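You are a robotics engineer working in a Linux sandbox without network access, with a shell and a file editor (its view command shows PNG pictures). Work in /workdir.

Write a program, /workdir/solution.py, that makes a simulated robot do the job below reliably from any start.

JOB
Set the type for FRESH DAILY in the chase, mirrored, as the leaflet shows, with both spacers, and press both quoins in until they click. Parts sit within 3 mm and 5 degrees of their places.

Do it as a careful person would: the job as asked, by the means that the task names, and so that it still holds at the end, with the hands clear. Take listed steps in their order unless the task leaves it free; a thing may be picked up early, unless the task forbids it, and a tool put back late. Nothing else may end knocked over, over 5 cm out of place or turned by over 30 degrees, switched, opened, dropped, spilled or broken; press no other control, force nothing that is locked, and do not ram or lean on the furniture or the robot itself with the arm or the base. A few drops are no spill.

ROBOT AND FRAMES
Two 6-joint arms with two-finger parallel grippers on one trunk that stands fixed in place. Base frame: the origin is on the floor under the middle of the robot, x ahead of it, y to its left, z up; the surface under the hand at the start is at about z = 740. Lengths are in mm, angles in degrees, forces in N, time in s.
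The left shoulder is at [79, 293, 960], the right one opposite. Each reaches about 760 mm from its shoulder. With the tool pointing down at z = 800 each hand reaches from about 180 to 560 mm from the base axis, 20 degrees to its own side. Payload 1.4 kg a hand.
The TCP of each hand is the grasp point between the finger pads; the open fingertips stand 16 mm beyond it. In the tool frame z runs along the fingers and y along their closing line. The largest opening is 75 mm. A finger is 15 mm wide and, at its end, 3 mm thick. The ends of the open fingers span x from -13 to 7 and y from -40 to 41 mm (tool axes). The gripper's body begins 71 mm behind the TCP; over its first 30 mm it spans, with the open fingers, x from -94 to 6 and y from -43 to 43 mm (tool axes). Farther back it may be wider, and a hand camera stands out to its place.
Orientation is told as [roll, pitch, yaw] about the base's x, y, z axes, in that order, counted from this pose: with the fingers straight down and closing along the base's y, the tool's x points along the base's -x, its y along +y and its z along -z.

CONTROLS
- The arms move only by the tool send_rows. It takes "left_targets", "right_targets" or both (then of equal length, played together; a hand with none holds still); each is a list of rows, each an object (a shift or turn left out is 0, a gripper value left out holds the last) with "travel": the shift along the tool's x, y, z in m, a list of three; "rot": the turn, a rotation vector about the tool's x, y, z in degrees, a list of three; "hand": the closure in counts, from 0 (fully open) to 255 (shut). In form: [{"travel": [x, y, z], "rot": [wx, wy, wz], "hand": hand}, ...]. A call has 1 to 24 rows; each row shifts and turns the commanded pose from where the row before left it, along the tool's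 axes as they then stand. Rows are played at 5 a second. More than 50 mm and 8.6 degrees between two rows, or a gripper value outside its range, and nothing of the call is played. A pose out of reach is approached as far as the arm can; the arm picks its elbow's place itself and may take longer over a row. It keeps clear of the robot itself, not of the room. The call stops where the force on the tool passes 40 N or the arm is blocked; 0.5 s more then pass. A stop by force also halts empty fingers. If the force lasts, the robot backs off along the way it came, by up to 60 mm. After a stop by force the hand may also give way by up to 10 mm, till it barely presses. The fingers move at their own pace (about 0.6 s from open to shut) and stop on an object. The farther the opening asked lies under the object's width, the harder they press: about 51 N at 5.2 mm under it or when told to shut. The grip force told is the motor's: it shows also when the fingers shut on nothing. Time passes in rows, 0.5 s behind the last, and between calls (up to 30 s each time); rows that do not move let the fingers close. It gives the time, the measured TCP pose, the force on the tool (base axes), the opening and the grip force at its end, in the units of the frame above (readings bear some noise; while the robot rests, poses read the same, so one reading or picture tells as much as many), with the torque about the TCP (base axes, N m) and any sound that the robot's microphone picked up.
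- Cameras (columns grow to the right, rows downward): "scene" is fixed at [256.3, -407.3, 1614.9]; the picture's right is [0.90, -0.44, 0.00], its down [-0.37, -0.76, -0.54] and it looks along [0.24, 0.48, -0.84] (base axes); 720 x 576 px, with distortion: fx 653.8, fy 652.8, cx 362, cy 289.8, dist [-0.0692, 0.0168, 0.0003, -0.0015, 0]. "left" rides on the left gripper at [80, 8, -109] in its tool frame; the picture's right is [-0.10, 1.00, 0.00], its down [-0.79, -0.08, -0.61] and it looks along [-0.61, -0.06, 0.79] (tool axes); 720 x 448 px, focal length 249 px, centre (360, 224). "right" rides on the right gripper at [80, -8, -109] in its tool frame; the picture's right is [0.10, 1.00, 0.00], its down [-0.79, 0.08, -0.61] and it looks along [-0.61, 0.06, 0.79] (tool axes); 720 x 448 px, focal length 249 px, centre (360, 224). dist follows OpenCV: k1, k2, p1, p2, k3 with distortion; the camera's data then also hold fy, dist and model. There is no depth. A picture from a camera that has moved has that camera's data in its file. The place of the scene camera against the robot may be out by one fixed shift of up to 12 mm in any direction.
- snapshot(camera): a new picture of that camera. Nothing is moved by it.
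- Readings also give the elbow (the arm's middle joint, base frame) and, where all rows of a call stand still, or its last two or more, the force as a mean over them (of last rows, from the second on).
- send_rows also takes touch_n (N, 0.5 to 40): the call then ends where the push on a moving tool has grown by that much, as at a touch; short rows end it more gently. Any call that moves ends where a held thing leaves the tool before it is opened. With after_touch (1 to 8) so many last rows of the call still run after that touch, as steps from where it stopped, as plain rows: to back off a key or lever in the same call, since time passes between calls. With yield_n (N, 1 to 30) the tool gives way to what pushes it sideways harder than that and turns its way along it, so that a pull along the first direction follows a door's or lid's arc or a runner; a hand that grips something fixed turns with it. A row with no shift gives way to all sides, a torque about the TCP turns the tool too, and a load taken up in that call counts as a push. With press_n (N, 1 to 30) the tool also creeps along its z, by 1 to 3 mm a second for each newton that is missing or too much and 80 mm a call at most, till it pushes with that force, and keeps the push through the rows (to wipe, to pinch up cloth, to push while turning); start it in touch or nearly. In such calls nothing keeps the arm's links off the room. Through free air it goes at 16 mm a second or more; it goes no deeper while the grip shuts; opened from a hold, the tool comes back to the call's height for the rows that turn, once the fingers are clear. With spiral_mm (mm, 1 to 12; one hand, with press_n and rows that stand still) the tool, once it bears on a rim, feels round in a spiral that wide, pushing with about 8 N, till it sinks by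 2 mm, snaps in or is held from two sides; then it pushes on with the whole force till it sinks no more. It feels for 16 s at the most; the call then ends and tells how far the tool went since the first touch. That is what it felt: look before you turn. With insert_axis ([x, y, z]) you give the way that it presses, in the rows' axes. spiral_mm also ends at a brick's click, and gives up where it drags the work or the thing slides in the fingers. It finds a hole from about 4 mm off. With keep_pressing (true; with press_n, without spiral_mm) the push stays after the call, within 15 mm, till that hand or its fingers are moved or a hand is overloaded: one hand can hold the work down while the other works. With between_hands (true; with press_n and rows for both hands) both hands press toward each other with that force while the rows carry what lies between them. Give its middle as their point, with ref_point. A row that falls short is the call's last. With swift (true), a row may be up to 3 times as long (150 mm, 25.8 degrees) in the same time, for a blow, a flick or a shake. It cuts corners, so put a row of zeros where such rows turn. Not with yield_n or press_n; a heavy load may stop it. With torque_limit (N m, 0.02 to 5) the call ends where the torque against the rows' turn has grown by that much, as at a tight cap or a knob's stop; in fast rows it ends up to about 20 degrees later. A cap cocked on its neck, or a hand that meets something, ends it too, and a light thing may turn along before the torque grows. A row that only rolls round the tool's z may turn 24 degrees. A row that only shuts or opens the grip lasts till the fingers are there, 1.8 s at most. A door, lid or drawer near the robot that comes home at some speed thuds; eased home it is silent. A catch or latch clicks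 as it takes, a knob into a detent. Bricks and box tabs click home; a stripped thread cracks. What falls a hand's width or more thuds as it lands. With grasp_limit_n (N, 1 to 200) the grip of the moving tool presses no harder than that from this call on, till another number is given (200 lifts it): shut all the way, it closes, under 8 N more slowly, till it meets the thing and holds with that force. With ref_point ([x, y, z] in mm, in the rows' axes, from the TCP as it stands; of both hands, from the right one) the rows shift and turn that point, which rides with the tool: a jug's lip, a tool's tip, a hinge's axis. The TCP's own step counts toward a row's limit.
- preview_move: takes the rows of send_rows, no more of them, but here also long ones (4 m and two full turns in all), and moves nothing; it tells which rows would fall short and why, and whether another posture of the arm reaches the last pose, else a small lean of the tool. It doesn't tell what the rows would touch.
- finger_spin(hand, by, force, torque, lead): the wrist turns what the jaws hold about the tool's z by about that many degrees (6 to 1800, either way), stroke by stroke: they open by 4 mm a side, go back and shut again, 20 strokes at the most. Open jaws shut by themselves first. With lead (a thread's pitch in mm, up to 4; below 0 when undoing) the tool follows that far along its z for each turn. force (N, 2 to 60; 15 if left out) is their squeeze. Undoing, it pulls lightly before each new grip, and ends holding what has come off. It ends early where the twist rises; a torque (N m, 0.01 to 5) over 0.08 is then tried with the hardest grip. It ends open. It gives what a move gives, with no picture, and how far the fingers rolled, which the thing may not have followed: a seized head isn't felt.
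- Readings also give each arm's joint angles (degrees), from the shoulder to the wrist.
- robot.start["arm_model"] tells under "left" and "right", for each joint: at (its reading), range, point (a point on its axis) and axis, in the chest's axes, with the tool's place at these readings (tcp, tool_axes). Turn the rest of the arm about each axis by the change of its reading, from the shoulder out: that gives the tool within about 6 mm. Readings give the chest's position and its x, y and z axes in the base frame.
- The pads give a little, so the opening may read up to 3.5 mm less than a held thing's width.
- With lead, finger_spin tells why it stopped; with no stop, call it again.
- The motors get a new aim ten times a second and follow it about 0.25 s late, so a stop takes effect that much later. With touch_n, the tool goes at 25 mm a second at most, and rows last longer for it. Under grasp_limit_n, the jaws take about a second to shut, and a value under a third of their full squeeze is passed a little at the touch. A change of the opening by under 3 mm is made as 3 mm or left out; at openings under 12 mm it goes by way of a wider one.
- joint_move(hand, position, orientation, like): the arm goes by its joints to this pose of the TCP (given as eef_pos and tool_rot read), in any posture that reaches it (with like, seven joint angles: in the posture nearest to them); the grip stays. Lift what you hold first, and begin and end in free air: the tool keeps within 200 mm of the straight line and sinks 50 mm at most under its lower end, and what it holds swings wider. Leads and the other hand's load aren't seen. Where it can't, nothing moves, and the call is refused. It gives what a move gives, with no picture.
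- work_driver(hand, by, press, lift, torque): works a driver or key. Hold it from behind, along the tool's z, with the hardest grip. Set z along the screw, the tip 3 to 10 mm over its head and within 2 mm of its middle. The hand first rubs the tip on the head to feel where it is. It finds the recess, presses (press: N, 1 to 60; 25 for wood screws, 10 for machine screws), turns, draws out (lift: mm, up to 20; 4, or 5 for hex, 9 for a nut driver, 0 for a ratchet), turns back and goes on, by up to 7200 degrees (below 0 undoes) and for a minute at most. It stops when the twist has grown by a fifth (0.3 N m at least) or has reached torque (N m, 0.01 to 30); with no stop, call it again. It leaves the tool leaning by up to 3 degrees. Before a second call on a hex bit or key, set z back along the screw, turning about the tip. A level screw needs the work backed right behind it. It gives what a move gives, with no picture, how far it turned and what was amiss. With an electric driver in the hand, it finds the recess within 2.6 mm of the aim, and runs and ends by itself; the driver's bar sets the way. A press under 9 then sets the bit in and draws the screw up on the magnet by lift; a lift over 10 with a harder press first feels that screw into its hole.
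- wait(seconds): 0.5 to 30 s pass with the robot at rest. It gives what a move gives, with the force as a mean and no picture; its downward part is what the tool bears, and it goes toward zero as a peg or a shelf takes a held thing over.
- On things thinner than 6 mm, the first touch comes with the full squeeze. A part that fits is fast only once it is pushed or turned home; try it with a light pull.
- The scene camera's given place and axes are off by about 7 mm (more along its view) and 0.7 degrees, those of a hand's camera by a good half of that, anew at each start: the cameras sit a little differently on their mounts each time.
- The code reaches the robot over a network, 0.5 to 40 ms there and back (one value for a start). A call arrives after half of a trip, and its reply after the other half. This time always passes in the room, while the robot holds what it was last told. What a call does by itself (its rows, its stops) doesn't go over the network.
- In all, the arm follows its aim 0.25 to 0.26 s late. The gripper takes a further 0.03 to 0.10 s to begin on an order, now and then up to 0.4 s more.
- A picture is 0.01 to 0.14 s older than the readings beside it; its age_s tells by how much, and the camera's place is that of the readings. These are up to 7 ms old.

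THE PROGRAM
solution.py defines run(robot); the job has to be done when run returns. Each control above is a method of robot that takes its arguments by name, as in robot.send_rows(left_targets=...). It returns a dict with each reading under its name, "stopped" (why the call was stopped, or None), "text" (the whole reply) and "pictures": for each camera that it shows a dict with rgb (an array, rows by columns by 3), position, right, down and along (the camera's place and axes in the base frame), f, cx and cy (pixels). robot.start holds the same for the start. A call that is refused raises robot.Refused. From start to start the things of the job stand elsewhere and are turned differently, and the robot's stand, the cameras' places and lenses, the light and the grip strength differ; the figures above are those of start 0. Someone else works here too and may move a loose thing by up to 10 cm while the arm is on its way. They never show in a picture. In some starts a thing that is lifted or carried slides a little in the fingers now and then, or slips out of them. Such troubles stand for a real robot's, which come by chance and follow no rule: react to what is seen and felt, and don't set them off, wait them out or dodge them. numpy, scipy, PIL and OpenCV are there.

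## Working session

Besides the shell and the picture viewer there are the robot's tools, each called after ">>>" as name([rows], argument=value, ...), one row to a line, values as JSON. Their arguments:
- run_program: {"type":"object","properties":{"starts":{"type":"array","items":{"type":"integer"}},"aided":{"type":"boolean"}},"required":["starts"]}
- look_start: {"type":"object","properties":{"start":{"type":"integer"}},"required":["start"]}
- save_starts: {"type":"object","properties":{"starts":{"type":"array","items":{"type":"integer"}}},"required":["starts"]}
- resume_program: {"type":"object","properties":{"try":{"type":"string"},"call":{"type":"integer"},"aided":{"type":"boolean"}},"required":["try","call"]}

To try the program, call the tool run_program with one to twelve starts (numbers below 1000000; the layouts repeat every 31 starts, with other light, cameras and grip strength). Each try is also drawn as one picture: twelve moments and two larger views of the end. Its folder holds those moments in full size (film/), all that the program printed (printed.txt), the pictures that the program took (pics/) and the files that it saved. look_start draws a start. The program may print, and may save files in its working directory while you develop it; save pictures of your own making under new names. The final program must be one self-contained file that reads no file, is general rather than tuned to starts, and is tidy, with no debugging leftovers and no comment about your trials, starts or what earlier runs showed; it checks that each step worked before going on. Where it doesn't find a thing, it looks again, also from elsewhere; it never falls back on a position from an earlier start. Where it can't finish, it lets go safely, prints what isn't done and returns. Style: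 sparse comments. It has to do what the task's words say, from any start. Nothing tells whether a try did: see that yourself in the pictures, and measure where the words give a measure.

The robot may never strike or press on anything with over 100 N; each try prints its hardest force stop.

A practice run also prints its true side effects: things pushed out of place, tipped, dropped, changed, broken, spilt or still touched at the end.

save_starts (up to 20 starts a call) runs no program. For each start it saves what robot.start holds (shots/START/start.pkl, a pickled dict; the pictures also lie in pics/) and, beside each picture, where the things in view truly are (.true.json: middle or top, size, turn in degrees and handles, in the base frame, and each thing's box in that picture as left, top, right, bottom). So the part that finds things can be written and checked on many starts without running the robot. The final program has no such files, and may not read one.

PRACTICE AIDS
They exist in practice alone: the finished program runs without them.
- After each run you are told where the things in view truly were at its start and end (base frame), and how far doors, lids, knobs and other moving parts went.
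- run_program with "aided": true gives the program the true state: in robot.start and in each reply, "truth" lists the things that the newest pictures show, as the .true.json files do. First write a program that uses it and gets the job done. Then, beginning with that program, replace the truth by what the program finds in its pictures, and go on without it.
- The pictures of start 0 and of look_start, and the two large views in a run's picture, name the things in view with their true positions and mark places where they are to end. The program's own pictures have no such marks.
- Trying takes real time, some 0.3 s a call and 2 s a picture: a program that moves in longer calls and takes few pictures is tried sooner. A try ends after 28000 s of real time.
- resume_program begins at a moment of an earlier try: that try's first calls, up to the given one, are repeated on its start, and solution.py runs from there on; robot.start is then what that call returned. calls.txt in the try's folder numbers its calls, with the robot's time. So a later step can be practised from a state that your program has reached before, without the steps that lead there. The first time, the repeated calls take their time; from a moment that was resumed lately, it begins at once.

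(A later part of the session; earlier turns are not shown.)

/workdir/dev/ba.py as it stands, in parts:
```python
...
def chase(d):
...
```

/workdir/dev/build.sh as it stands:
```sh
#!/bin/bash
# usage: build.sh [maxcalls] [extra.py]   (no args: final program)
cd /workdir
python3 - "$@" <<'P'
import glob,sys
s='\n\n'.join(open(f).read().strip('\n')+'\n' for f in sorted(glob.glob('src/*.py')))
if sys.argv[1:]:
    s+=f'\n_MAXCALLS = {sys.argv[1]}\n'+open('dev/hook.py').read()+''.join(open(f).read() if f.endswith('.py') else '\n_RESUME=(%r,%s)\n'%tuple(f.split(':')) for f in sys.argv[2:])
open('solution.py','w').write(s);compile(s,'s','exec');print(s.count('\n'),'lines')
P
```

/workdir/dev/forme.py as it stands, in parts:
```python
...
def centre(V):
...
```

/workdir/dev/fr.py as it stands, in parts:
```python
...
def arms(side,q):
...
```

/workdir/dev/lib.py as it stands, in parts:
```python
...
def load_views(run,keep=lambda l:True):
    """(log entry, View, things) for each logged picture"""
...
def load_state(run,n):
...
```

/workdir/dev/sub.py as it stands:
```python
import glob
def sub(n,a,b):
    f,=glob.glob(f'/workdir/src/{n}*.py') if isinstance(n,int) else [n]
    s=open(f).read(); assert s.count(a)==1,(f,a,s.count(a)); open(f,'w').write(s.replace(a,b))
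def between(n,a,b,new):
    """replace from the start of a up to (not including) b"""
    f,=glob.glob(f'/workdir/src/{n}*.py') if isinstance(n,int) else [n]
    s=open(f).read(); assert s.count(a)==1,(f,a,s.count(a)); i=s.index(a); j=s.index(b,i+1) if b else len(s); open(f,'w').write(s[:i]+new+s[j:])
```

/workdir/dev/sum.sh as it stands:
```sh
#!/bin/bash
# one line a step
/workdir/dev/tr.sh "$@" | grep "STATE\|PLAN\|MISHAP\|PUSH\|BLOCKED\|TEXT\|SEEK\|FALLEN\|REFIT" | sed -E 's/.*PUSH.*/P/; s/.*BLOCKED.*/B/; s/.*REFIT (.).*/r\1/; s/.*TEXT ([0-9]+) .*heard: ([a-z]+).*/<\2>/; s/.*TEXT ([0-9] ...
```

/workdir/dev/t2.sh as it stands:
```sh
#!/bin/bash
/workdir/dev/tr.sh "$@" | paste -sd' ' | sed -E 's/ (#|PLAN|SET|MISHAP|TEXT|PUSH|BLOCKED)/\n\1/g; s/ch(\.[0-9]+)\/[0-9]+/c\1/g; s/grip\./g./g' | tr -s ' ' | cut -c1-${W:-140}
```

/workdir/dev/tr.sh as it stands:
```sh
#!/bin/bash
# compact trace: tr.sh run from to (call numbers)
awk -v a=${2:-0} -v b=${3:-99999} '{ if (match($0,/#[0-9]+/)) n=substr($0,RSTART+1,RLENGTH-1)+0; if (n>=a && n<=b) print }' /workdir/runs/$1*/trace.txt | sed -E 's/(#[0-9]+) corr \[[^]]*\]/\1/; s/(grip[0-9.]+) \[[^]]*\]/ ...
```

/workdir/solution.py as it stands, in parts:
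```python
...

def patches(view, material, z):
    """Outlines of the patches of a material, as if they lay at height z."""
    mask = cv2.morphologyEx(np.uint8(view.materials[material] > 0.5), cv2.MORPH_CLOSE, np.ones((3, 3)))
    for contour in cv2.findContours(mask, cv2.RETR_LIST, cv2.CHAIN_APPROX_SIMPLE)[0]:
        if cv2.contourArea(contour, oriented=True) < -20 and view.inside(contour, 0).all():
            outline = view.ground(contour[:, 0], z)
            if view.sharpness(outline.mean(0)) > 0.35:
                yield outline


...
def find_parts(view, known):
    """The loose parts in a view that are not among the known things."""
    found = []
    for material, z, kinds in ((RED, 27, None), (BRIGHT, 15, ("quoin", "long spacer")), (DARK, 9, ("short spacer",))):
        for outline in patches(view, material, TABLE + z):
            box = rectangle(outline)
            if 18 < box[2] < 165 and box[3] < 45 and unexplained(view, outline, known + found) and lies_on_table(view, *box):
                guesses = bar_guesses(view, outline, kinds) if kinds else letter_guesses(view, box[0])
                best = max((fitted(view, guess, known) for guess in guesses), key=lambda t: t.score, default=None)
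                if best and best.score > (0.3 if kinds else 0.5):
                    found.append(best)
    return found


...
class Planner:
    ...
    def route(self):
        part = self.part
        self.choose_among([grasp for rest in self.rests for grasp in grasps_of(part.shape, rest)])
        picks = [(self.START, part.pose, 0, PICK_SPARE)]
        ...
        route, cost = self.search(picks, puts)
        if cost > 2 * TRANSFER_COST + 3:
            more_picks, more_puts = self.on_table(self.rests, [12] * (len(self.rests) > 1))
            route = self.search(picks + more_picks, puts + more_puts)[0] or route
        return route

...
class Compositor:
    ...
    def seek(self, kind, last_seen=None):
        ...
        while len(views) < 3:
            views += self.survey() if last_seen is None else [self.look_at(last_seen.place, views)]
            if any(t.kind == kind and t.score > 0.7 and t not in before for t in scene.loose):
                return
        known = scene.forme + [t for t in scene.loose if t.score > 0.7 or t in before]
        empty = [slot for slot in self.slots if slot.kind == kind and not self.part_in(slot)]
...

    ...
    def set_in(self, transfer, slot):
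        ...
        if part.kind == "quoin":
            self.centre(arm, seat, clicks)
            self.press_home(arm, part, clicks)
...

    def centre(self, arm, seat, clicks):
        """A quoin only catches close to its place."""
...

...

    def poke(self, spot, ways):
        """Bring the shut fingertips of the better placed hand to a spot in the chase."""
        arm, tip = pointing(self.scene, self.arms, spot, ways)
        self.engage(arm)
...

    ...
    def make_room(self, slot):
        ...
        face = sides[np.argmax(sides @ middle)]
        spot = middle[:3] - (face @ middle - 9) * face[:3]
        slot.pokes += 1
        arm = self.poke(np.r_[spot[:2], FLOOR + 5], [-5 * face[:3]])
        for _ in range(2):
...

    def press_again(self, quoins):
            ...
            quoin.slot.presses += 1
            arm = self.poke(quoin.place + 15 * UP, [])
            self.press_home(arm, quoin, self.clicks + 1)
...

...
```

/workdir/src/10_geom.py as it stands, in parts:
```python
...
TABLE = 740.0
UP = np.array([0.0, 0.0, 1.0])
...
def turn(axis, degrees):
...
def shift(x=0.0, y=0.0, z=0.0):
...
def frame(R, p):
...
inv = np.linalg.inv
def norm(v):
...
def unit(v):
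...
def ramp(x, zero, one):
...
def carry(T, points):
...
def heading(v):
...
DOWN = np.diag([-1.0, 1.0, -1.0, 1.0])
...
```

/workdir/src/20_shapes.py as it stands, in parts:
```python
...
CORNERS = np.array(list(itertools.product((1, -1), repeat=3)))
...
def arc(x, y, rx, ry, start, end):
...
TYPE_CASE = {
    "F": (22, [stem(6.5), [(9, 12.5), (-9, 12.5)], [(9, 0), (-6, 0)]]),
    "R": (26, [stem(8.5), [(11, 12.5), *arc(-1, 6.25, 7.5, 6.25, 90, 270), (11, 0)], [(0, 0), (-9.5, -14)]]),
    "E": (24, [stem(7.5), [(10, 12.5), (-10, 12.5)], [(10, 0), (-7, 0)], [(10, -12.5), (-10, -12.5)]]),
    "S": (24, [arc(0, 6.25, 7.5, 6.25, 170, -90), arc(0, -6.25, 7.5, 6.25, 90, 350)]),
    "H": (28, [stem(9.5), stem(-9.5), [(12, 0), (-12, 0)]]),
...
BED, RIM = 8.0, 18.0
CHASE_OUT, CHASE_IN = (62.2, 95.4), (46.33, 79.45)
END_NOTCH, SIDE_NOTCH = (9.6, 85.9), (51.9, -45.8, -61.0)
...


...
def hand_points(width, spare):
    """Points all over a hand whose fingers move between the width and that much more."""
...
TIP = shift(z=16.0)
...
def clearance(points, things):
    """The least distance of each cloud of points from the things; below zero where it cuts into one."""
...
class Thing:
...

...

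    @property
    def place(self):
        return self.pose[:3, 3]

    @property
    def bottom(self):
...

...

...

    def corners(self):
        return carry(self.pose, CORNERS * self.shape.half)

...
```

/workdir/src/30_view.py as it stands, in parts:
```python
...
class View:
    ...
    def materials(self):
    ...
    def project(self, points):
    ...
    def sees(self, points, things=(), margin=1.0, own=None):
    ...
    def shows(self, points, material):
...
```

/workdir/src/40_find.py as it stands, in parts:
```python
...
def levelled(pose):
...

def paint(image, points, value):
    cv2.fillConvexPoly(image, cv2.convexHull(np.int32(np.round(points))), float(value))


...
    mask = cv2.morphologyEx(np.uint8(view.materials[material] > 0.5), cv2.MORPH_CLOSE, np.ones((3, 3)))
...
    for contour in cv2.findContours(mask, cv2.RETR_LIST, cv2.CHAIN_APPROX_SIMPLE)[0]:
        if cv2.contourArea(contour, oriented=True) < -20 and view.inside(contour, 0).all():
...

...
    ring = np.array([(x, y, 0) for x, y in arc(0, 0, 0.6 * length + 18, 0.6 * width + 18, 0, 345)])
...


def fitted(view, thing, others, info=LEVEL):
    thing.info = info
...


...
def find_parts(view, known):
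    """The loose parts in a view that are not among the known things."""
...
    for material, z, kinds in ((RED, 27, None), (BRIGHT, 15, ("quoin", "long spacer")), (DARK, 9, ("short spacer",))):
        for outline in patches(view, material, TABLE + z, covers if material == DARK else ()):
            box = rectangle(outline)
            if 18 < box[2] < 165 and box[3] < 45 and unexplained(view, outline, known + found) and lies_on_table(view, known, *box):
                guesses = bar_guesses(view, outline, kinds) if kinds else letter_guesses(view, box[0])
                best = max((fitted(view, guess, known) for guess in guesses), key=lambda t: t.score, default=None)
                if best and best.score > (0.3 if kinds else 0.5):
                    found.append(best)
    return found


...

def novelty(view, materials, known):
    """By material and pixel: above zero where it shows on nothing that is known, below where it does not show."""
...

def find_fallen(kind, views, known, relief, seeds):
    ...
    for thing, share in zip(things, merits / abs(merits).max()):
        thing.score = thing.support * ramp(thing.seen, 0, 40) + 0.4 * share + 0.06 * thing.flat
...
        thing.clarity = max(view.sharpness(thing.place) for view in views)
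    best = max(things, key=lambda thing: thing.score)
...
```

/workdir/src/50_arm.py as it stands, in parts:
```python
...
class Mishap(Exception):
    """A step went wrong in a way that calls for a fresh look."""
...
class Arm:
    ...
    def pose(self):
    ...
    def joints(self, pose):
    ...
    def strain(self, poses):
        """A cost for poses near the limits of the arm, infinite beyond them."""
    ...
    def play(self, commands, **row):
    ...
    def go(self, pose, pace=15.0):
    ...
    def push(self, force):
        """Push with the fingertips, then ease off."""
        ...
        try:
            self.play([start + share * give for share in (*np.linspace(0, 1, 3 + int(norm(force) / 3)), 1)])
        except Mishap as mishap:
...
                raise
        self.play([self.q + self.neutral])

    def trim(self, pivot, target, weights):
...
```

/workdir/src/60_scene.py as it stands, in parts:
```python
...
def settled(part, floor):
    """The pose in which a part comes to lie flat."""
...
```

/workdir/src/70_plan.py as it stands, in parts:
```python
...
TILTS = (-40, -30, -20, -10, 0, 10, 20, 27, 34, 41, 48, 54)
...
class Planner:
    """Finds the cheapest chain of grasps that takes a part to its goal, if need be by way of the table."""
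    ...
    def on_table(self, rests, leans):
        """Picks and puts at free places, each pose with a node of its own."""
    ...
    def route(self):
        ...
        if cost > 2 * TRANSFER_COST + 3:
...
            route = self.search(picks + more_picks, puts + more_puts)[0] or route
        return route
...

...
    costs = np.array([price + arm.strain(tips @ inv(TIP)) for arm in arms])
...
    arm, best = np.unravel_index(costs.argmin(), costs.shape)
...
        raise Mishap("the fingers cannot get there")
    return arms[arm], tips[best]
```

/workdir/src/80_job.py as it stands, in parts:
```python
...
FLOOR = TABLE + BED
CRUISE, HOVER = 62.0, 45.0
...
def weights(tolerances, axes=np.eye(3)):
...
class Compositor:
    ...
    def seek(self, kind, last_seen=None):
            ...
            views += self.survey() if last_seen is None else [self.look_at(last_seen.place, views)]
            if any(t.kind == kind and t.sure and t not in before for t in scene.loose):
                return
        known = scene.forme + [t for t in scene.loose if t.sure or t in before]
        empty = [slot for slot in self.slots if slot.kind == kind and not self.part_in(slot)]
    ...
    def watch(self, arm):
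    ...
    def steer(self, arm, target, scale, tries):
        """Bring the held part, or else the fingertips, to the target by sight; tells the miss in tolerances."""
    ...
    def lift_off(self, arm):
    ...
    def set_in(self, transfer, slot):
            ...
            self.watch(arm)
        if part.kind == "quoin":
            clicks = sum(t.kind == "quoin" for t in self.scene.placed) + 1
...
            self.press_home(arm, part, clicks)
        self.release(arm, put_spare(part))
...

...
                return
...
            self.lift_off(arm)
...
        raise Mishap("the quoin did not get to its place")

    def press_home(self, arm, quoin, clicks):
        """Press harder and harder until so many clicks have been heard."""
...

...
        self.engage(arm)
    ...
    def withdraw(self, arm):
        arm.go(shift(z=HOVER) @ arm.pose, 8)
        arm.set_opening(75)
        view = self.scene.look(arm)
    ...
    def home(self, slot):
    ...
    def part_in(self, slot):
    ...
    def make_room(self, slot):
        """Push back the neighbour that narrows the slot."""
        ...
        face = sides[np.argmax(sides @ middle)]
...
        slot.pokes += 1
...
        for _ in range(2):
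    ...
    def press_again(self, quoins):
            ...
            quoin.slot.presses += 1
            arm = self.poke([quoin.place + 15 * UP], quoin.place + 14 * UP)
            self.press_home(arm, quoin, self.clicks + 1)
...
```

```bash
cd /workdir && cat > /tmp/e.py <<'E'
import sys; sys.path.insert(0,'dev')
from sub import *
sub(20,'''END_NOTCH, SIDE_NOTCH = (9.6, 85.9), (51.9, -45.8, -61.0)
''','''END_NOTCH, SIDE_NOTCH = (9.6, 85.9), (51.9, -45.8, -61.0)
CHASE_AND_LUGS = [(CORNERS + UP) * half for half in ((*CHASE_OUT, RIM / 2), (13, 119, 2))]
''')
sub(20,'''    def corners(self):''','''    @property
    def sure(self):
        return self.score > (0.7 if self.kind in TYPE_CASE else 0.55)

    def corners(self):''')
sub(40,'''def patches(view, material, z):
    """Outlines of the patches of a material, as if they lay at height z."""
    mask = cv2.morphologyEx(np.uint8(view.materials[material] > 0.5), cv2.MORPH_CLOSE, np.ones((3, 3)))
''','''def paint(image, points, value):
    cv2.fillConvexPoly(image, cv2.convexHull(np.int32(np.round(points))), float(value))


def patches(view, material, z, covers=()):
    """Outlines of the patches of a material outside the covers, as if they lay at height z."""
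    mask = cv2.morphologyEx(np.uint8(view.materials[material] > 0.5), cv2.MORPH_CLOSE, np.ones((3, 3)))
    for corners in covers:
        if ((corners - view.place) @ view.pose[:3, 2]).min() > 10:
            paint(mask, view.project(corners), 0)
''')
sub(40,'''def paint(image, points, value):
    cv2.fillConvexPoly(image, cv2.convexHull(np.int32(np.round(points))), float(value))


def novelty''','def novelty')
between(40,'def lies_on_table(','def fitted(','''def lies_on_table(view, known, middle, yaw, length, width):
    ring = np.array([(x, y, 0) for x, y in arc(0, 0, 0.6 * length + 18, 0.6 * width + 18, 0, 345)])
    ring = carry(shift(*middle) @ turn("z", yaw), ring)
    return view.shows(ring, BARE).mean() > 0.15 + 0.35 * view.sees(ring, known).mean()


''')
sub(40,'''    found = []
    for material, z''','''    found, covers = [], [carry(t.pose, corners) for t in known if t.kind == "chase" for corners in CHASE_AND_LUGS]
    for material, z''')
sub(40,'patches(view, material, TABLE + z):','patches(view, material, TABLE + z, covers if material == DARK else ()):')
sub(40,'lies_on_table(view, *box)','lies_on_table(view, known, *box)')
sub(40,'''0.4 * share + 0.06 * thing.flat
''','''0.4 * share + 0.06 * thing.flat
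        thing.score += 0.2 * (kind == "short spacer") * abs(thing.pose[2, 2])  # it looks much the same on its side
''')
sub(40,'default=None)\n\n\n\n@functools','default=None)\n\n\n@functools')
sub(80,'t.kind == kind and t.score > 0.7 and','t.kind == kind and t.sure and')
sub(80,'if t.score > 0.7 or t in before]','if t.sure or t in before]')
sub(70,'''            more_picks, more_puts = self.on_table(self.rests, [12] * (len(self.rests) > 1))
''','''            lean = 40 if "spacer" in part.kind else 12  # a spacer can only be righted by letting it tip over
            more_picks, more_puts = self.on_table(self.rests, [lean] * (len(self.rests) > 1))
''')
between(70,'def pointing(','','''def pointing(scene, arms, spots, end):
    """The arm and the pose of its shut fingertips that best reach one of the spots and go on from it to the end."""
    choices = itertools.product(range(len(spots)), range(0, 360, 15), TILTS, (0, -12, 12, -24, 24))
    rank, yaws, tilts, leans = np.array(list(choices)).T
    tips = (shift(*spots[rank].T) @ turn("z", yaws + heading(scene.chase.pose[:3, 0]))
            @ turn("x", leans) @ turn("y", -tilts) @ DOWN)
    price = rank + (yaws % 90 > 0) + ((tilts + 5) / 20) ** 2 + abs(leans) / 8
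    costs = np.array([price + arm.strain(tips @ inv(TIP)) for arm in arms])
    able = costs.min(0) < 30
    points = carry(tips[able] @ inv(TIP), hand_points(0, 0))
    gap = np.min([clearance(points + way, scene.things + scene.walls) for way in (0, end - tips[able, None, :3, 3])], 0)
    costs[:, able] += 6 * ramp(gap, 5, 0) ** 2 + 2 * np.maximum(-gap, 0) + 99 * (gap < -1.5)
    arm, best = np.unravel_index(costs.argmin(), costs.shape)
    if costs[arm, best] >= 30:
        raise Mishap("the fingers cannot get there")
    return arms[arm], tips[best]
''')
sub(80,'''    def poke(self, spot, ways):
        """Bring the shut fingertips of the better placed hand to a spot in the chase."""
        arm, tip = pointing(self.scene, self.arms, spot, ways)''','''    def poke(self, spots, end):
        """Bring the shut fingertips of the better placed hand to one of these spots in the chase."""
        arm, tip = pointing(self.scene, self.arms, np.array(spots), end)''')
sub(80,'''        spot = middle[:3] - (face @ middle - 9) * face[:3]
        slot.pokes += 1
        arm = self.poke(np.r_[spot[:2], FLOOR + 5], [-5 * face[:3]])''','''        touch = np.r_[middle[:2] - (face @ middle) * face[:2], FLOOR + 5]
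        slot.pokes += 1
        arm = self.poke([touch + gap * face[:3] for gap in (9, 6)], touch + 4 * face[:3])''')
sub(80,'self.poke(quoin.place + 15 * UP, [])','self.poke([quoin.place + 15 * UP], quoin.place + 14 * UP)')
between(80,'''    def centre(self''','''    def press_home(''','''    def land(self, arm, goal, clicks):
        """Stand a quoin close to its place, where alone it catches. The bed tells how far it is from the camera."""
        quoin = arm.held
        for leeway in (1.2, 1.4, 1.6, 1.9, 2.2):
            aloft = quoin.place
            arm.push(-7 * UP)
            ray = self.watch(arm).place - quoin.place
            error = goal[:3, 3] + 0.8 * UP - quoin.place
            error -= ray * np.clip(error[2] / ray[2], -0.02, 0.05)
            if self.clicks >= clicks or norm(error[:2]) < leeway:
                return
            aim = frame(goal[:3, :3], np.r_[aloft[:2] + error[:2], quoin.place[2] + 3])
            self.lift_off(arm)
            self.steer(arm, aim, weights([0.9, 1.5, 2, 3, 3, 2]), 5)
        raise Mishap("the quoin did not get to its place")

''')
sub(80,'self.centre(arm, seat, clicks)','self.land(arm, transfer.put, clicks)')
sub(80,'''        clicks = sum(t.kind == "quoin" for t in self.scene.placed) + 1
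        if part.kind == "quoin":
''','''        if part.kind == "quoin":
            clicks = sum(t.kind == "quoin" for t in self.scene.placed) + 1
''')
sub(50,'''        self.play([start + share * give for share in (*np.linspace(0, 1, 3 + int(norm(force) / 3)), 1)])
''','''        try:
            self.play([start + share * give for share in (*np.linspace(0, 1, 3 + int(norm(force) / 3)), 1)])
        except Mishap as mishap:
            if "blocked" not in str(mishap):
                raise
''')
E
python3 /tmp/e.py; cat > dev/t.py <<'E'
from lib import *
for run,n in (('023_start3',138),('023_start3',887),('023_start11',None)):
    if n is None: break
    c=load_state(run,n);scene=c.scene;slot=next(s for s in c.slots if not c.part_in(s))
    def poke(spots,end):
        t=time.time();arm,tip=pointing(scene,c.arms,np.array(spots),end);print(arm.name,(inv(scene.chase.pose)@tip)[:3].round(2).tolist(),arm.joints(tip@inv(TIP))[1],time.time()-t);raise Mishap
    c.poke=poke
    try: c.make_room(slot)
    except Mishap as e: print(e)
for l,v,ts in load_views('runs/023_start25',lambda l:l['n']<23):
    print(l['n'],[(t.kind[0],round(float(t.score),1)) for t in find_parts(v,ts[:l['nforme']]) if t.kind in('A','short spacer') or not t.sure])
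c=load_state('023_start11',22)
for k,slot in zip(('short spacer','long spacer'),c.slots):
    p=next(t for t in c.scene.loose if t.kind==k);p.pose=p.pose@turn('x' if k[0]=='s' else 'y',90);p.pose=settled(p,TABLE)
    t=time.time();r=Planner(c.scene,c.arms,p,c.home(slot)).route();print(k,list(map(describe,r,[p.pose]+[levelled(t.put) for t in r])),time.time()-t)
E
python3 dev/t.py
```

```text
right [[0.12, -0.98, 0.17, 16.97], [-0.83, 0.0, 0.56, -35.3], [-0.55, -0.21, -0.81, 13.0]] 11.493078431627396 0.2355823516845703

left [[-0.89, 0.0, 0.45, 28.23], [-0.18, 0.91, -0.36, 72.38], [-0.41, -0.41, -0.81, 13.0]] 33.93040824289602 0.24277114868164062

6 [('q', 0.5), ('s', 0.7)]
8 []
10 [('s', 0.7)]
12 []
16 [('q', 0.5), ('s', 0.8)]
18 [('s', 0.9)]
20 [('s', 0.8)]
22 []
short spacer ['r13:-30>60/40', 'r14:10'] 0.8601505756378174
long spacer ['r13:-30>60/40', 'r18:-20/4'] 0.7435472011566162
```

```bash
cd /workdir && cat > /tmp/e.py <<'E'
import sys; sys.path.insert(0,'dev')
from sub import *
sub(80,'''        arm.go(shift(z=HOVER) @ arm.pose, 8)
''','''        closing = arm.pose[:3, 1]
        arm.go(shift(*HOVER * unit(UP - closing[2] * closing)) @ arm.pose, 8)
''')
E
python3 /tmp/e.py; bash dev/build.sh 2000
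```

```text
2136 lines
```

>>> run_program(starts=[3,28,25,1,22,6], aided=true)

```text
start 3: the program ran to its end; ended at 1277 s after 1261 calls; force stops 0; side effects: none; picture: runs/024_start3/film.png
truly, at the start (base frame, mm): letter f block middle [601.0, -206.0, 754.0], turned 85.0 degrees; letter r block middle [582.0, 275.0, 754.0], turned -88.0 degrees; letter e block middle [489.0, -245.0, 754.0], turned 123.0 degrees; letter s block middle [396.0, 43.0, 754.0], turned -80.0 degrees; letter h block middle [404.0, 120.0, 754.0], turned 132.0 degrees; letter d block middle [354.0, 308.0, 754.0], turned -113.0 degrees; letter a block middle [685.0, 243.0, 754.0], turned -154.0 degrees; letter i block middle [549.0, -270.0, 754.0], turned 141.0 degrees; letter l block middle [460.0, -15.0, 754.0], turned -72.0 degrees; letter y block middle [597.0, 200.0, 754.0], turned 66.0 degrees; long spacer middle [416.0, -147.0, 746.0], turned -178.0 degrees; short spacer middle [408.0, -42.0, 746.0], turned -171.0 degrees; spring quoin middle [496.0, -70.0, 749.0], turned 2.0 degrees; spring quoin middle [521.0, -144.0, 749.0], turned 75.0 degrees; letter t block middle [470.0, 207.0, 754.0], turned -96.0 degrees; letter p block middle [395.0, -198.0, 754.0], turned -90.0 degrees
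truly, at the end (base frame, mm): letter f block middle [618.0, -64.0, 762.0], turned -90.0 degrees; letter r block middle [618.0, -40.0, 762.0], turned -90.0 degrees; letter e block middle [618.0, -15.0, 762.0], turned -90.0 degrees; letter s block middle [618.0, 9.0, 762.0], turned -90.0 degrees; letter h block middle [617.0, 36.0, 768.0], turned 89.0 degrees; letter d block middle [562.0, -62.0, 762.0], turned -90.0 degrees; letter a block middle [563.0, -33.0, 762.0], turned -90.0 degrees; letter i block middle [563.0, -11.0, 762.0], turned 90.0 degrees; letter l block middle [563.0, 8.0, 762.0], turned -90.0 degrees; letter y block middle [597.0, 200.0, 754.0], turned 66.0 degrees; long spacer middle [590.0, -10.0, 754.0], turned 90.0 degrees; short spacer middle [591.0, -82.0, 754.0], turned 90.0 degrees; spring quoin middle [496.0, -70.0, 749.0], turned 2.0 degrees; spring quoin middle [521.0, -144.0, 749.0], turned 75.0 degrees; letter p block middle [395.0, -198.0, 754.0], turned -90.0 degrees; letter t block middle [470.0, 207.0, 754.0], turned -96.0 degrees
Trying again: stopped in row 7 (left hand): the held thing left the tool; the commanded pose is now the measured one
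Trying again: long spacer would not go in
Trying again: long spacer would not go in
Trying again: the picture does not show what it should
Trying again: L would not go in
Trying again: there is no way to move H
Trying again: there is no way to move H
Trying again: there is no way to move H
Trying again: there is no way to move H
Trying again: there is no way to move H
Trying again: there is no way to move H
Trying again: there is no way to move H
Trying again: there is no way to move H
Trying again: there is no way to move H
Not done: H is not set
Not done: Y is not set
Not done: quoin is not set
Not done: quoin is not set
Not done: the quoins have not both clicked
cpu 145

start 28: the program ran to its end; ended at 1020 s after 931 calls; force stops 0; side effects: none; picture: runs/024_start28/film.png
truly, at the start (base frame, mm): letter f block middle [294.0, -160.0, 754.0], turned 4.0 degrees; letter r block middle [267.0, 171.0, 754.0], turned -167.0 degrees; letter e block middle [291.0, -313.0, 754.0], turned -47.0 degrees; letter s block middle [262.0, 51.0, 754.0], turned -15.0 degrees; letter h block middle [229.0, 259.0, 754.0], turned -67.0 degrees; letter d block middle [605.0, 165.0, 754.0], turned 16.0 degrees; letter a block middle [338.0, 51.0, 754.0], turned 17.0 degrees; letter i block middle [389.0, -330.0, 754.0], turned -96.0 degrees; letter l block middle [234.0, 114.0, 754.0], turned 13.0 degrees; letter y block middle [473.0, 117.0, 754.0], turned 40.0 degrees; long spacer middle [261.0, -94.0, 746.0], turned 19.0 degrees; short spacer middle [508.0, 196.0, 746.0], turned -74.0 degrees; spring quoin middle [537.0, -259.0, 749.0], turned 155.0 degrees; spring quoin middle [351.0, -163.0, 749.0], turned -114.0 degrees; letter p block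 middle [245.0, -248.0, 754.0], turned -90.0 degrees; letter t block middle [320.0, 157.0, 754.0], turned -96.0 degrees
truly, at the end (base frame, mm): letter f block middle [468.0, -113.0, 762.0], turned -90.0 degrees; letter r block middle [468.0, -89.0, 762.0], turned -90.0 degrees; letter e block middle [468.0, -64.0, 762.0], turned -90.0 degrees; letter s block middle [468.0, -40.0, 762.0], turned -90.0 degrees; letter h block middle [468.0, -14.0, 762.0], turned -90.0 degrees; letter d block middle [412.0, -111.0, 762.0], turned -90.0 degrees; letter a block middle [413.0, -82.0, 762.0], turned -90.0 degrees; letter i block middle [412.0, -60.0, 762.0], turned 90.0 degrees; letter l block middle [414.0, -41.0, 762.0], turned -90.0 degrees; letter y block middle [412.0, -15.0, 762.0], turned -90.0 degrees; long spacer middle [441.0, -58.0, 754.0], turned 90.0 degrees; short spacer middle [440.0, -131.0, 754.0], turned -90.0 degrees; spring quoin middle [417.0, -148.0, 760.0], turned 89.0 degrees; spring quoin middle [463.0, -148.0, 760.0], turned -90.0 degrees; letter p block middle [245.0, -248.0, 754.0], turned -90.0 degrees; green work t-shirt middle [485.0, 553.0, 781.0], its own corners (two of the hem, then the upper outer ends) [[349.0, 597.0, 742.0], [485.0, 571.0, 741.0], [399.0, 476.0, 743.0], [415.0, 631.0, 741.0]], the middle of its top edge [624.0, 544.0, 749.0], 13% lying open
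Trying again: stopped in row 4 (left hand): the arm was blocked (hand on something outside); the commanded pose is now the measured one
cpu 90

start 25: the program ran to its end; ended at 1005 s after 987 calls; force stops 0; side effects: none; picture: runs/024_start25/film.png
truly, at the start (base frame, mm): letter f block middle [576.0, -123.0, 754.0], turned -18.0 degrees; letter r block middle [396.0, 418.0, 754.0], turned -40.0 degrees; letter e block middle [296.0, -147.0, 754.0], turned 25.0 degrees; letter s block middle [306.0, 361.0, 754.0], turned 118.0 degrees; letter h block middle [309.0, 228.0, 754.0], turned -94.0 degrees; letter d block middle [235.0, 194.0, 754.0], turned 57.0 degrees; letter a block middle [524.0, 24.0, 754.0], turned 5.0 degrees; letter i block middle [221.0, 33.0, 754.0], turned -38.0 degrees; letter l block middle [357.0, 122.0, 754.0], turned 17.0 degrees; letter y block middle [490.0, 290.0, 754.0], turned 3.0 degrees; long spacer middle [310.0, 72.0, 746.0], turned -90.0 degrees; short spacer middle [430.0, 213.0, 746.0], turned -124.0 degrees; spring quoin middle [392.0, -104.0, 749.0], turned -45.0 degrees; spring quoin middle [333.0, -34.0, 749.0], turned -106.0 degrees; letter t block middle [320.0, 307.0, 754.0], turned -96.0 degrees; letter p block middle [245.0, -98.0, 754.0], turned -90.0 degrees
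truly, at the end (base frame, mm): letter f block middle [468.0, 37.0, 762.0], turned -90.0 degrees; letter r block middle [468.0, 61.0, 762.0], turned -90.0 degrees; letter e block middle [468.0, 86.0, 762.0], turned -90.0 degrees; letter s block middle [468.0, 110.0, 762.0], turned 90.0 degrees; letter h block middle [468.0, 137.0, 762.0], turned -90.0 degrees; letter d block middle [414.0, 40.0, 762.0], turned -90.0 degrees; letter a block middle [414.0, 68.0, 762.0], turned -90.0 degrees; letter i block middle [414.0, 90.0, 762.0], turned -90.0 degrees; letter l block middle [413.0, 109.0, 762.0], turned -90.0 degrees; letter y block middle [412.0, 136.0, 762.0], turned -91.0 degrees; long spacer middle [441.0, 92.0, 754.0], turned -90.0 degrees; short spacer middle [440.0, 19.0, 754.0], turned -90.0 degrees; spring quoin middle [463.0, 2.0, 760.0], turned -90.0 degrees; spring quoin middle [417.0, 2.0, 760.0], turned 90.0 degrees; letter t block middle [320.0, 307.0, 754.0], turned -96.0 degrees; letter p block middle [245.0, -98.0, 754.0], turned -90.0 degrees
Trying again: Y would not go in
cpu 99

start 1: the program ran to its end; ended at 1043 s after 942 calls; force stops 0; side effects: none; picture: runs/024_start1/film.png
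truly, at the start (base frame, mm): letter f block middle [454.0, -251.0, 754.0], turned -113.0 degrees; letter r block middle [433.0, 247.0, 754.0], turned -179.0 degrees; letter e block middle [514.0, -252.0, 754.0], turned -137.0 degrees; letter s block middle [374.0, -200.0, 754.0], turned 8.0 degrees; letter h block middle [508.0, -136.0, 754.0], turned -159.0 degrees; letter d block middle [577.0, 21.0, 754.0], turned -12.0 degrees; letter a block middle [382.0, 20.0, 754.0], turned 165.0 degrees; letter i block middle [591.0, -283.0, 754.0], turned 96.0 degrees; letter l block middle [539.0, 192.0, 754.0], turned 157.0 degrees; letter y block middle [528.0, 256.0, 754.0], turned -40.0 degrees; long spacer middle [435.0, -357.0, 746.0], turned -18.0 degrees; short spacer middle [414.0, 144.0, 746.0], turned -174.0 degrees; spring quoin middle [453.0, -78.0, 749.0], turned -70.0 degrees; spring quoin middle [549.0, -339.0, 749.0], turned -100.0 degrees; letter p block middle [395.0, -298.0, 754.0], turned -90.0 degrees; letter t block middle [470.0, 107.0, 754.0], turned -96.0 degrees
truly, at the end (base frame, mm): letter f block middle [618.0, -163.0, 762.0], turned -90.0 degrees; letter r block middle [618.0, -139.0, 762.0], turned -90.0 degrees; letter e block middle [618.0, -114.0, 762.0], turned -90.0 degrees; letter s block middle [618.0, -90.0, 762.0], turned -90.0 degrees; letter h block middle [618.0, -64.0, 762.0], turned 90.0 degrees; letter d block middle [562.0, -160.0, 762.0], turned -90.0 degrees; letter a block middle [562.0, -132.0, 762.0], turned -90.0 degrees; letter i block middle [563.0, -110.0, 762.0], turned 90.0 degrees; letter l block middle [563.0, -91.0, 762.0], turned -90.0 degrees; letter y block middle [562.0, -65.0, 762.0], turned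 -91.0 degrees; long spacer middle [591.0, -109.0, 754.0], turned -90.0 degrees; short spacer middle [590.0, -181.0, 754.0], turned 90.0 degrees; spring quoin middle [613.0, -198.0, 760.0], turned 90.0 degrees; spring quoin middle [567.0, -198.0, 760.0], turned 89.0 degrees; letter p block middle [395.0, -298.0, 754.0], turned -90.0 degrees; green work t-shirt middle [635.0, 503.0, 781.0], its own corners (two of the hem, then the upper outer ends) [[499.0, 547.0, 742.0], [635.0, 521.0, 741.0], [549.0, 426.0, 743.0], [565.0, 581.0, 741.0]], the middle of its top edge [774.0, 494.0, 749.0], 13% lying open
cpu 79

start 22: the program ran to its end; ended at 753 s after 724 calls; force stops 0; side effects: none; picture: runs/024_start22/film.png
truly, at the start (base frame, mm): letter f block middle [298.0, -109.0, 754.0], turned 176.0 degrees; letter r block middle [313.0, 69.0, 754.0], turned 156.0 degrees; letter e block middle [310.0, -327.0, 754.0], turned -71.0 degrees; letter s block middle [372.0, 36.0, 754.0], turned 0.0 degrees; letter h block middle [532.0, -31.0, 754.0], turned 11.0 degrees; letter d block middle [245.0, 162.0, 754.0], turned -80.0 degrees; letter a block middle [385.0, 281.0, 754.0], turned -43.0 degrees; letter i block middle [474.0, -243.0, 754.0], turned 126.0 degrees; letter l block middle [251.0, 98.0, 754.0], turned 32.0 degrees; letter y block middle [471.0, 88.0, 754.0], turned 4.0 degrees; long spacer middle [371.0, -245.0, 746.0], turned 178.0 degrees; short spacer middle [222.0, -98.0, 746.0], turned -54.0 degrees; spring quoin middle [238.0, 6.0, 749.0], turned -157.0 degrees; spring quoin middle [356.0, -98.0, 749.0], turned 13.0 degrees; letter t block middle [320.0, 157.0, 754.0], turned -96.0 degrees; letter p block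 middle [245.0, -248.0, 754.0], turned -90.0 degrees
truly, at the end (base frame, mm): letter f block middle [468.0, -113.0, 762.0], turned -90.0 degrees; letter r block middle [468.0, -89.0, 762.0], turned -90.0 degrees; letter e block middle [468.0, -64.0, 762.0], turned -90.0 degrees; letter s block middle [468.0, -40.0, 762.0], turned 90.0 degrees; letter h block middle [468.0, -13.0, 762.0], turned 90.0 degrees; letter d block middle [413.0, -111.0, 762.0], turned -90.0 degrees; letter a block middle [414.0, -82.0, 762.0], turned -90.0 degrees; letter i block middle [413.0, -60.0, 762.0], turned -90.0 degrees; letter l block middle [413.0, -41.0, 762.0], turned -90.0 degrees; letter y block middle [412.0, -14.0, 762.0], turned -90.0 degrees; long spacer middle [441.0, -58.0, 754.0], turned -90.0 degrees; short spacer middle [440.0, -131.0, 754.0], turned -90.0 degrees; spring quoin middle [463.0, -148.0, 760.0], turned 90.0 degrees; spring quoin middle [417.0, -148.0, 760.0], turned 89.0 degrees; letter p block middle [245.0, -248.0, 754.0], turned -90.0 degrees; green work t-shirt middle [485.0, 553.0, 781.0], its own corners (two of the hem, then the upper outer ends) [[349.0, 597.0, 742.0], [485.0, 571.0, 741.0], [399.0, 476.0, 743.0], [415.0, 631.0, 741.0]], the middle of its top edge [624.0, 544.0, 749.0], 13% lying open
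cpu 65

start 6: the program ran to its end; ended at 1189 s after 1060 calls; force stops 0; side effects: none; picture: runs/024_start6/film.png
truly, at the start (base frame, mm): letter f block middle [460.0, -339.0, 754.0], turned -38.0 degrees; letter r block middle [353.0, 228.0, 754.0], turned -142.0 degrees; letter e block middle [603.0, -310.0, 754.0], turned 35.0 degrees; letter s block middle [408.0, 85.0, 754.0], turned 6.0 degrees; letter h block middle [467.0, 72.0, 754.0], turned -72.0 degrees; letter d block middle [408.0, 171.0, 754.0], turned 167.0 degrees; letter a block middle [645.0, 49.0, 754.0], turned -53.0 degrees; letter i block middle [645.0, -206.0, 754.0], turned 96.0 degrees; letter l block middle [431.0, 244.0, 754.0], turned -120.0 degrees; letter y block middle [573.0, 191.0, 754.0], turned 54.0 degrees; long spacer middle [447.0, -127.0, 746.0], turned -83.0 degrees; short spacer middle [503.0, -62.0, 746.0], turned 0.0 degrees; spring quoin middle [536.0, 37.0, 749.0], turned 4.0 degrees; spring quoin middle [379.0, -135.0, 749.0], turned 79.0 degrees; letter t block middle [470.0, 157.0, 754.0], turned -96.0 degrees; letter p block middle [395.0, -248.0, 754.0], turned -90.0 degrees
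truly, at the end (base frame, mm): letter f block middle [618.0, -113.0, 762.0], turned -90.0 degrees; letter r block middle [618.0, -89.0, 762.0], turned -90.0 degrees; letter e block middle [618.0, -64.0, 762.0], turned -90.0 degrees; letter s block middle [618.0, -40.0, 762.0], turned -90.0 degrees; letter h block middle [618.0, -13.0, 762.0], turned -90.0 degrees; letter d block middle [564.0, -111.0, 762.0], turned -90.0 degrees; letter a block middle [562.0, -83.0, 762.0], turned -90.0 degrees; letter i block middle [564.0, -60.0, 762.0], turned 90.0 degrees; letter l block middle [563.0, -42.0, 762.0], turned -90.0 degrees; letter y block middle [563.0, -14.0, 762.0], turned -90.0 degrees; long spacer middle [591.0, -58.0, 754.0], turned 90.0 degrees; short spacer middle [591.0, -131.0, 754.0], turned -90.0 degrees; spring quoin middle [567.0, -148.0, 760.0], turned -90.0 degrees; spring quoin middle [613.0, -148.0, 760.0], turned 90.0 degrees; letter p block middle [395.0, -248.0, 754.0], turned -90.0 degrees; letter t block middle [470.0, 157.0, 754.0], turned -96.0 degrees
Trying again: stopped in row 7 (left hand): the held thing left the tool; the commanded pose is now the measured one
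Trying again: stopped in row 7 (right hand): the held thing left the tool; the commanded pose is now the measured one
Trying again: quoin is no longer where it was
cpu 91
```

```bash
cd /workdir; mkdir -p bak/024 && cp src/* bak/024/ && W=170 dev/sum.sh 024_start3 | uniq -f1 | head -50; echo; W=170 dev/sum.sh 024_start28 | grep -B1 -A2 blocked;  python3 dev/qstat.py 024 | cut -c5- | sed 's/ray \[[^]]*\]//'
```

```text
2 
22 short spacer rw14 20>20 409,-48>590,-90 
27 SEEK short spacer [409 -48.5 746.4] 
38 short spacer rw14 27>27 351,-75>590,-90 
85 long spacer rw18 0>0 414,-154>400,-100 ; lw18 -20>-20/12 400,-100>591,-17 
110 long spacer lw18 -20>-20/12 400,-102>591,-17 <127 stopped in row 7 (lhand): the held thing lthe tool; the comman> !! play stopped in row 7 (lhand): the held thing lth
134 SEEK long spacer [432.6 -97.1 808.6] 
138 long spacer lw18 -20>-20/12 384,-87>591,-17 !! step long spacer would not go in 
242 long spacer lw18 -19/14>-23/12 591,-18>591,-17 B B !! step long spacer would not go in 
344 ASIDE long spacer lw18 -21/11>-24 594,-18>480,340 
362 long spacer lw18 -20>-20/8 481,340>591,-17 
395 F rw22 27>27 600,-215>430,-130 ; rw22 41>41 430,-130>618,-72 
430 F rw22 41>41 431,-129>618,-72 
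468 R lw26 54>54 587,265>618,-48 rs rF rR 
512 P P rR 
535 E rw36 0>0 487,-252>430,-130 ; lw24 48>48 430,-130>618,-22 
568 E lw24 48>48 430,-130>618,-22 !! track the picture does not show what it should rl 
600 E lw23 54/1>55 620,-14>618,-22 rE 
626 S lw24 41>41 397,37>619,1 rE 
671 P P rs 
690 H lw28 41>41 407,114>619,27 
717 P P rl 
737 D lw27 0>0 360,303>380,0 ; rw27 27>27 380,0>562,-69 
763 D rw27 27>27 380,3>562,-69 
797 A lw36 48>48 686,231>450,130 ; lw30 41>41 450,130>563,-40 
829 A lw30 41>41 457,128>563,-40 rE 
875 
875 I rw15 34>34 546,-278>563,-17 
921 P P 
943 L lw22 34>34 461,-22>563,1 B B B B !! step L would not go in rs rF rE rl 
1070 L lw22 36/3>33 560,2>563,1 B B B B rs rF rE rS rL 
1167 P P rs rE rS rD rL 
1192 P P rs rF rE rS rH rA 
1215 SEEK H [619.4 27.8 761.8] FALLEN 1224 ('H', array([615.9, 27.2, 763.7]), array([.5, 0 , -.9]), np.float64(.65), 96) 
1224 H  ASIDE H  !! step there is no way to move H 
1256 H  ASIDE H  !! step there is no way to move H

382 P P rS rl 
403 D lw27 41>41 598,168>310,-40 ; rw27 0>0 310,-40>408,-110 <423 stopped in row 4 (lhand): the arm was blocked (hand on something o> !! play stopped in row 4 (lhand): th
428 D lw27 56/1>56 308,-40>310,-40 ; rw27 0>0 310,-40>408,-110 
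442 D rw27 0>0 311,-37>408,-110 
start1 748 w16 est [0.1 0.  1.1] true [-0.5 -0.1  1. ]   1
start1 751 w16 est [ 0.3 -0.   1.1] true [-0.5 -0.1  1. ]  snap 2
start1 878 w16 est [1.5 0.2 1.1] true [-4.1 -0.1  5. ]   1
start1 891 w16 est [4.2 0.4 2. ] true [-1.1 -0.1  6. ]   1
start1 905 w16 est [ 5.3  0.1 -0.9] true [ 0.9 -0.1  3. ]   1
start1 915 w16 est [ 3.  -0.1  0.4] true [-2.1 -0.1  4. ]   1
start1 925 w16 est [5.  0.1 1. ] true [-0.1 -0.1  4. ]   1
start1 928 w16 est [ 4.7 -0.1 -2.1] true [-0.1 -0.1  1. ]  snap 2
start22 624 w37 est [-0.1 -0.1  2.1] true [-0.5 -0.1  1. ]   1
start22 627 w37 est [-0.1 -0.   2.1] true [-0.5 -0.1  1. ]  snap 2
start22 707 w16 est [ 0.3 -0.1  2.1] true [-2.1 -0.1  4. ]   1
start22 710 w16 est [ 1.5 -0.9 -0.6] true [-0.1 -0.1  1. ]  snap 1
start25 830 w37 est [-0.4  3.4 -0.9] true [-0.5 -0.1  2. ]   1
start25 847 w37 est [-0.2  3.4  2.7] true [ 0.5 -0.1  6. ]   1
start25 865 w37 est [-0.9  3.1 -0.2] true [-0.5 -0.1  3. ]   1
start25 874 w37 est [1.  3.2 3.2] true [ 1.5 -0.1  6. ]   1
start25 877 w37 est [-1.1  3.3 -1.4] true [-1.5 -0.1  1. ]  snap 1
start25 960 w16 est [ 1.6 -0.7  1.3] true [-0.1 -0.1  2. ]   1
start25 971 w16 est [0.4 0.4 3.1] true [-1.1  0.9  4. ]   1
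start25 974 w16 est [0.2 0.5 0.3] true [-2.1  0.9  1. ]  snap 1
start28 782 w36 est [0.1 0.1 3.2] true [-0.5 -0.1  3. ]   1
start28 785 w36 est [-0.2  0.1  1.8] true [-0.5 -0.1  1. ]  snap 1
start28 914 w16 est [ 1.  -0.2  1.4] true [-0.1 -0.1  2. ]   1
start28 917 w16 est [ 1.  -0.2  0.9] true [-0.1 -0.1  1. ]  snap 1
start6 827 w16 est [-1.3 -0.3  3.1] true [-4.5 -0.1  4. ]   1
start6 845 w16 est [ 3.3 -0.4  0.1] true [-0.5 -0.1  2. ]   1
start6 858 w16 est [ 1.  -0.4  1.3] true [-2.5 -0.1  3. ]   1
start6 869 w16 est [5.  0.7 3.4] true [1.5 0.9 5. ]   1
start6 872 w16 est [ 3.  -0.5 -0.4] true [-0.5 -0.1  1. ]  snap 1
start6 1027 w37 est [ 0.7 -0.   2.9] true [-0.1  0.9  7. ]   1
start6 1038 w37 est [ 4.6  0.1 -0.2] true [3.9 0.9 4. ]   1
start6 1041 w37 est [ 0.9 -0.1 -2.1] true [-0.1  0.9  2. ]  snap 4
```

```bash
cd /workdir && W=118 dev/t2.sh 024_start3 152 200; echo; W=118 dev/t2.sh 024_start3 956 1000; python3 dev/tq.py 024_start3 H 717 1224 1| awk '{print $1,$4,$5,$6,$7,$8}' | uniq -f1 | tail -5
```

```text
#152 look left t=195 corr [-.9 -1 3.1 -.2 -.2 -.2] H7 S7 L8 q6 c8 n 13 g.69 at [-2.4 25 42.2 0 -11.2 .1] 
#154 c.76 g.75 at [3.4 24.2 16.1 .5 -11.9 .7] jog [.4 0 0 0 -.4 -.4] [.3 -.1 0 -.1 -.2 -.5] 
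#156 c.78 g.77 at [0 17.9 16.1 .6 -12 -.2] steer miss .7 [0 1.9 -.1 -.7 0 .2] jog [0 0 0 0 .3 0] [0 0 0 .1 .2 0] 
#158 c.78 g.78 at [.2 17.9 15.9 1.1 -12.1 -.1] jog [0 0 0 0 .3 -.1] [.1 0 0 0 .1 -.1] 
#160 c.77 g.80 at [.4 18 15.7 1.6 -12.2 -.2] jog [0 0 0 0 .1 0] [0 0 0 0 .2 0] 
#162 c.77 g.80 at [.8 18.5 15.2 2 -12.3 -.1] jog [0 1.3 0 0 0 0] [-.1 .7 .1 -.1 -.1 0] 
#164 c.77 g.80 at [-.9 19 9.4 2.5 -11.7 0] jog [0 .8 0 0 0 0] [0 0 .1 0 0 0] 
#166 c.78 g.80 at [-1.5 19.2 8.2 2.8 -11.6 0] jog [0 .8 0 0 0 0] [0 .1 .1 -.2 0 0] 
#168 c.76 g.80 at [-1.4 19.1 7.5 3.1 -11.6 0] jog [0 -.4 0 0 0 -.4] [0 -.4 0 0 0 -.5] 
#170 c.77 g.80 at [-1.1 18.8 9.6 3.1 -12.1 -.5] jog [0 .9 0 0 0 0] [0 .4 .1 -.2 0 0] 
#172 c.78 g.82 at [-1.9 18.9 6.9 3.5 -11.9 -.4] jog [0 -.4 0 0 0 0] [0 -.1 -1.2 .1 0 0] 
#174 c.76 g.83 at [3.3 17.2 12.6 3.3 -13.1 -.4] jog [0 -.6 0 1.3 0 .2] [0 -.5 -.6 1.1 0 .1] 
#176 c.78 g.81 at [3.8 17.2 18.4 3.2 -13.1 -.2] jog [0 0 0 .8 0 0] [.1 -.2 .2 .3 0 0] 
#178 c.78 g.81 at [2.6 17.6 19.7 3.3 -13.1 -.2] jog [0 .2 0 .4 0 0] [.1 .1 .4 0 0 .1] 
#180 c.77 g.80 at [.7 18.2 17.2 3.6 -12.7 -.2] jog [0 0 0 0 0 .1] [0 -.1 .1 0 0 .1] 
#182 c.78 g.81 at [.5 18.4 16.8 3.6 -12.6 -.1] jog [0 0 0 0 0 .1] [-.1 0 0 -.1 0 0] 
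#184 c.77 g.80 at [.5 18.4 16.9 3.6 -12.6 0] jog [0 0 0 0 0 .] [0 0 -.1 0 0 0] 
#186 c.77 g.81 at [.6 18.3 17 3.7 -12.6 -.1] jog [0 0 0 0 0 .] [0 0 .1 0 0 .1] 
#188 c.77 g.82 at [.6 18.3 17 3.6 -12.6 0] jog [0 0 0 0 0 -.] [0 0 0 0 0 -.1] 
#190 c.77 g.81 at [.5 18.3 17 3.7 -12.6 0] jog [0 0 0 0 0 .] [0 0 0 0 0 .1] 
#192 c.78 g.80 at [.5 18.3 17 3.8 -12.6 0] jog [0 0 0 0 0 -.] [0 0 0 0 0 -.1] 
#194 c.79 g.81 at [.3 18.4 16.7 3.7 -12.7 0] jog [0 0 0 0 0 .1] [0 0 .1 0 0 .1] 
#196 c.77 g.81 at [.3 18.4 16.7 3.8 -12.6 0] jog [0 0 0 0 0 .1] [0 0 -.1 0 0 0] 
#198 c.78 g.85 at [.3 18.4 16.7 3.7 -12.7 0] jog [0 0 0 0 0 .] [0 0 .1 0 0 .1] 
#200 c.77 g.84 at [.5 18.3 16.8 3.7 -12.6 .2] jog [0 0 0 0 0 -.1] [0 0 0 0 0 -.1]


#958 look left t=1004 corr [-.6 -.5 1 .2 -.1 0] Y7 q6 c9 n 5 g.59 at [-28.1 39.4 51.3 .2 -.2 .2] 
#960 c.86 g.69 at [-30.7 37.7 37.8 .3 1.2 -.3] jog [0 0 1.1 -1.7 1.1 0] [.1 0 1.5 -1.5 .9 .1] 
#962 c.83 g.64 at [-30.4 40.3 31.3 .7 .9 0] steer miss .9 [2.7 .2 2.7 -.7 -.9 0] 
#964 c.85 g.67 at [-27.2 38.8 20.4 .1 -.3 .1] steer miss .7 [-.4 .3 -2.4 -.1 .3 -.1] jog [0 .4 0 -.7 0 .4] [-.1 0 0 -1
#966 c.87 g.61 at [-24.2 36.4 20.6 -.5 -1 .5] jog [0 .2 0 0 -.4 -1.7] [.1 0 .5 -.1 -.3 -1.5] 
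#968 c.86 g.63 at [-26.2 38.5 17.8 .4 -.8 -.9] jog [0 1.2 0 0 0 0] [.2 .9 .1 0 .1 .1] 
#970 c.87 g.65 at [-28.3 39.5 11 .8 -.5 -.9] jog [0 0 0 -.3 0 1.5] [0 -.2 -.1 .1 .2 1.2] 
#972 c.85 g.66 at [-28.1 39.1 11.1 .4 -1 .2] jog [0 0 0 -.3 0 1.2] [0 0 0 0 0 .6] 
#974 c.87 g.67 at [-28 38.5 11.2 .1 -1.4 .7] jog [0 .7 0 0 0 0] [0 .1 .1 0 0 0] 
#976 c.86 g.66 at [-28.1 38.6 11.3 .1 -1.7 .8] jog [0 .8 0 0 0 0] [.1 0 0 0 0 0] 
#978 c.85 g.65 at [-28.2 38.5 11.1 .2 -1.9 .8] 
BLOCKED [-.6 .1 0 -.1 0 0] 3 jog [0 -.3 0 0 0 0] [-.2 -.4 .1 .1 0 0] 
#980 c.86 g.66 at [-28.6 38.9 12.2 .2 -2 .7] jog [0 0 0 -.6 -.1 0] [-.1 0 .1 -.7 -.1 0] 
#982 c.83 g.70 at [-26.9 37.3 12.8 -.1 -2.6 .8] jog [0 .8 0 0 0 0] [.1 .2 .1 -.1 0 0] 
#984 c.83 g.68 at [-26.8 37.2 12.8 -.2 -2.5 .8] jog [0 .8 0 0 0 0] [.1 .1 0 0 0 0] 
#986 c.83 g.71 at [-26.9 37.2 12.8 -.1 -2.6 .8] 
BLOCKED [-.5 0 0 0 0 .1] 8 jog [0 -.3 0 0 0 0] [-.2 -.2 -.1 .1 0 0] jog [0 -.3 0 0 0 0] [0 -.1 0 0 0 0] jog [0 -.3 0 0
#990 c.85 g.63 at [-26 36.6 16.2 -.3 -2.8 .7] jog [0 1.1 0 0 0 0] [.1 .5 .1 0 0 0] 
#992 c.84 g.68 at [-27 37.3 12.8 -.1 -2.6 .8] jog [0 .8 0 0 0 0] [.1 0 0 -.1 0 0] 
#994 c.81 g.69 at [-27.1 37.2 12.7 -.1 -2.6 .8] jog [0 .8 0 0 0 0] [0 .1 0 0 0 0] 
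#996 c.82 g.71 at [-27.1 37.2 12.6 -.1 -2.7 .7] 
BLOCKED [-.2 .2 -.3 0 0 .2] 12 jog [0 -.3 0 0 0 0] [0 -.2 -.1 .1 0 0] jog [0 -.3 0 0 0 0] [.1 0 0 0 .1 0] jog [0 -.3 0
#1000 c.84 g.65 at [-27.4 37.3 15.5 -.2 -2.2 .7] jog [0 0 0 -.4 0 -.8] [0 0 0 -.2 0 -1]
797 [([618.0, 37.0, 762.0], 90.0, 0)]
911 [] EST [([619.0, 28.0, 762.0],
938 [([618.0, 37.0, 762.0], 90.0, 0)]
1210 [([628.0, 36.0, 775.0], 90.0, 56)]
1215 [([617.0, 36.0, 768.0], 89.0, 24)]
```

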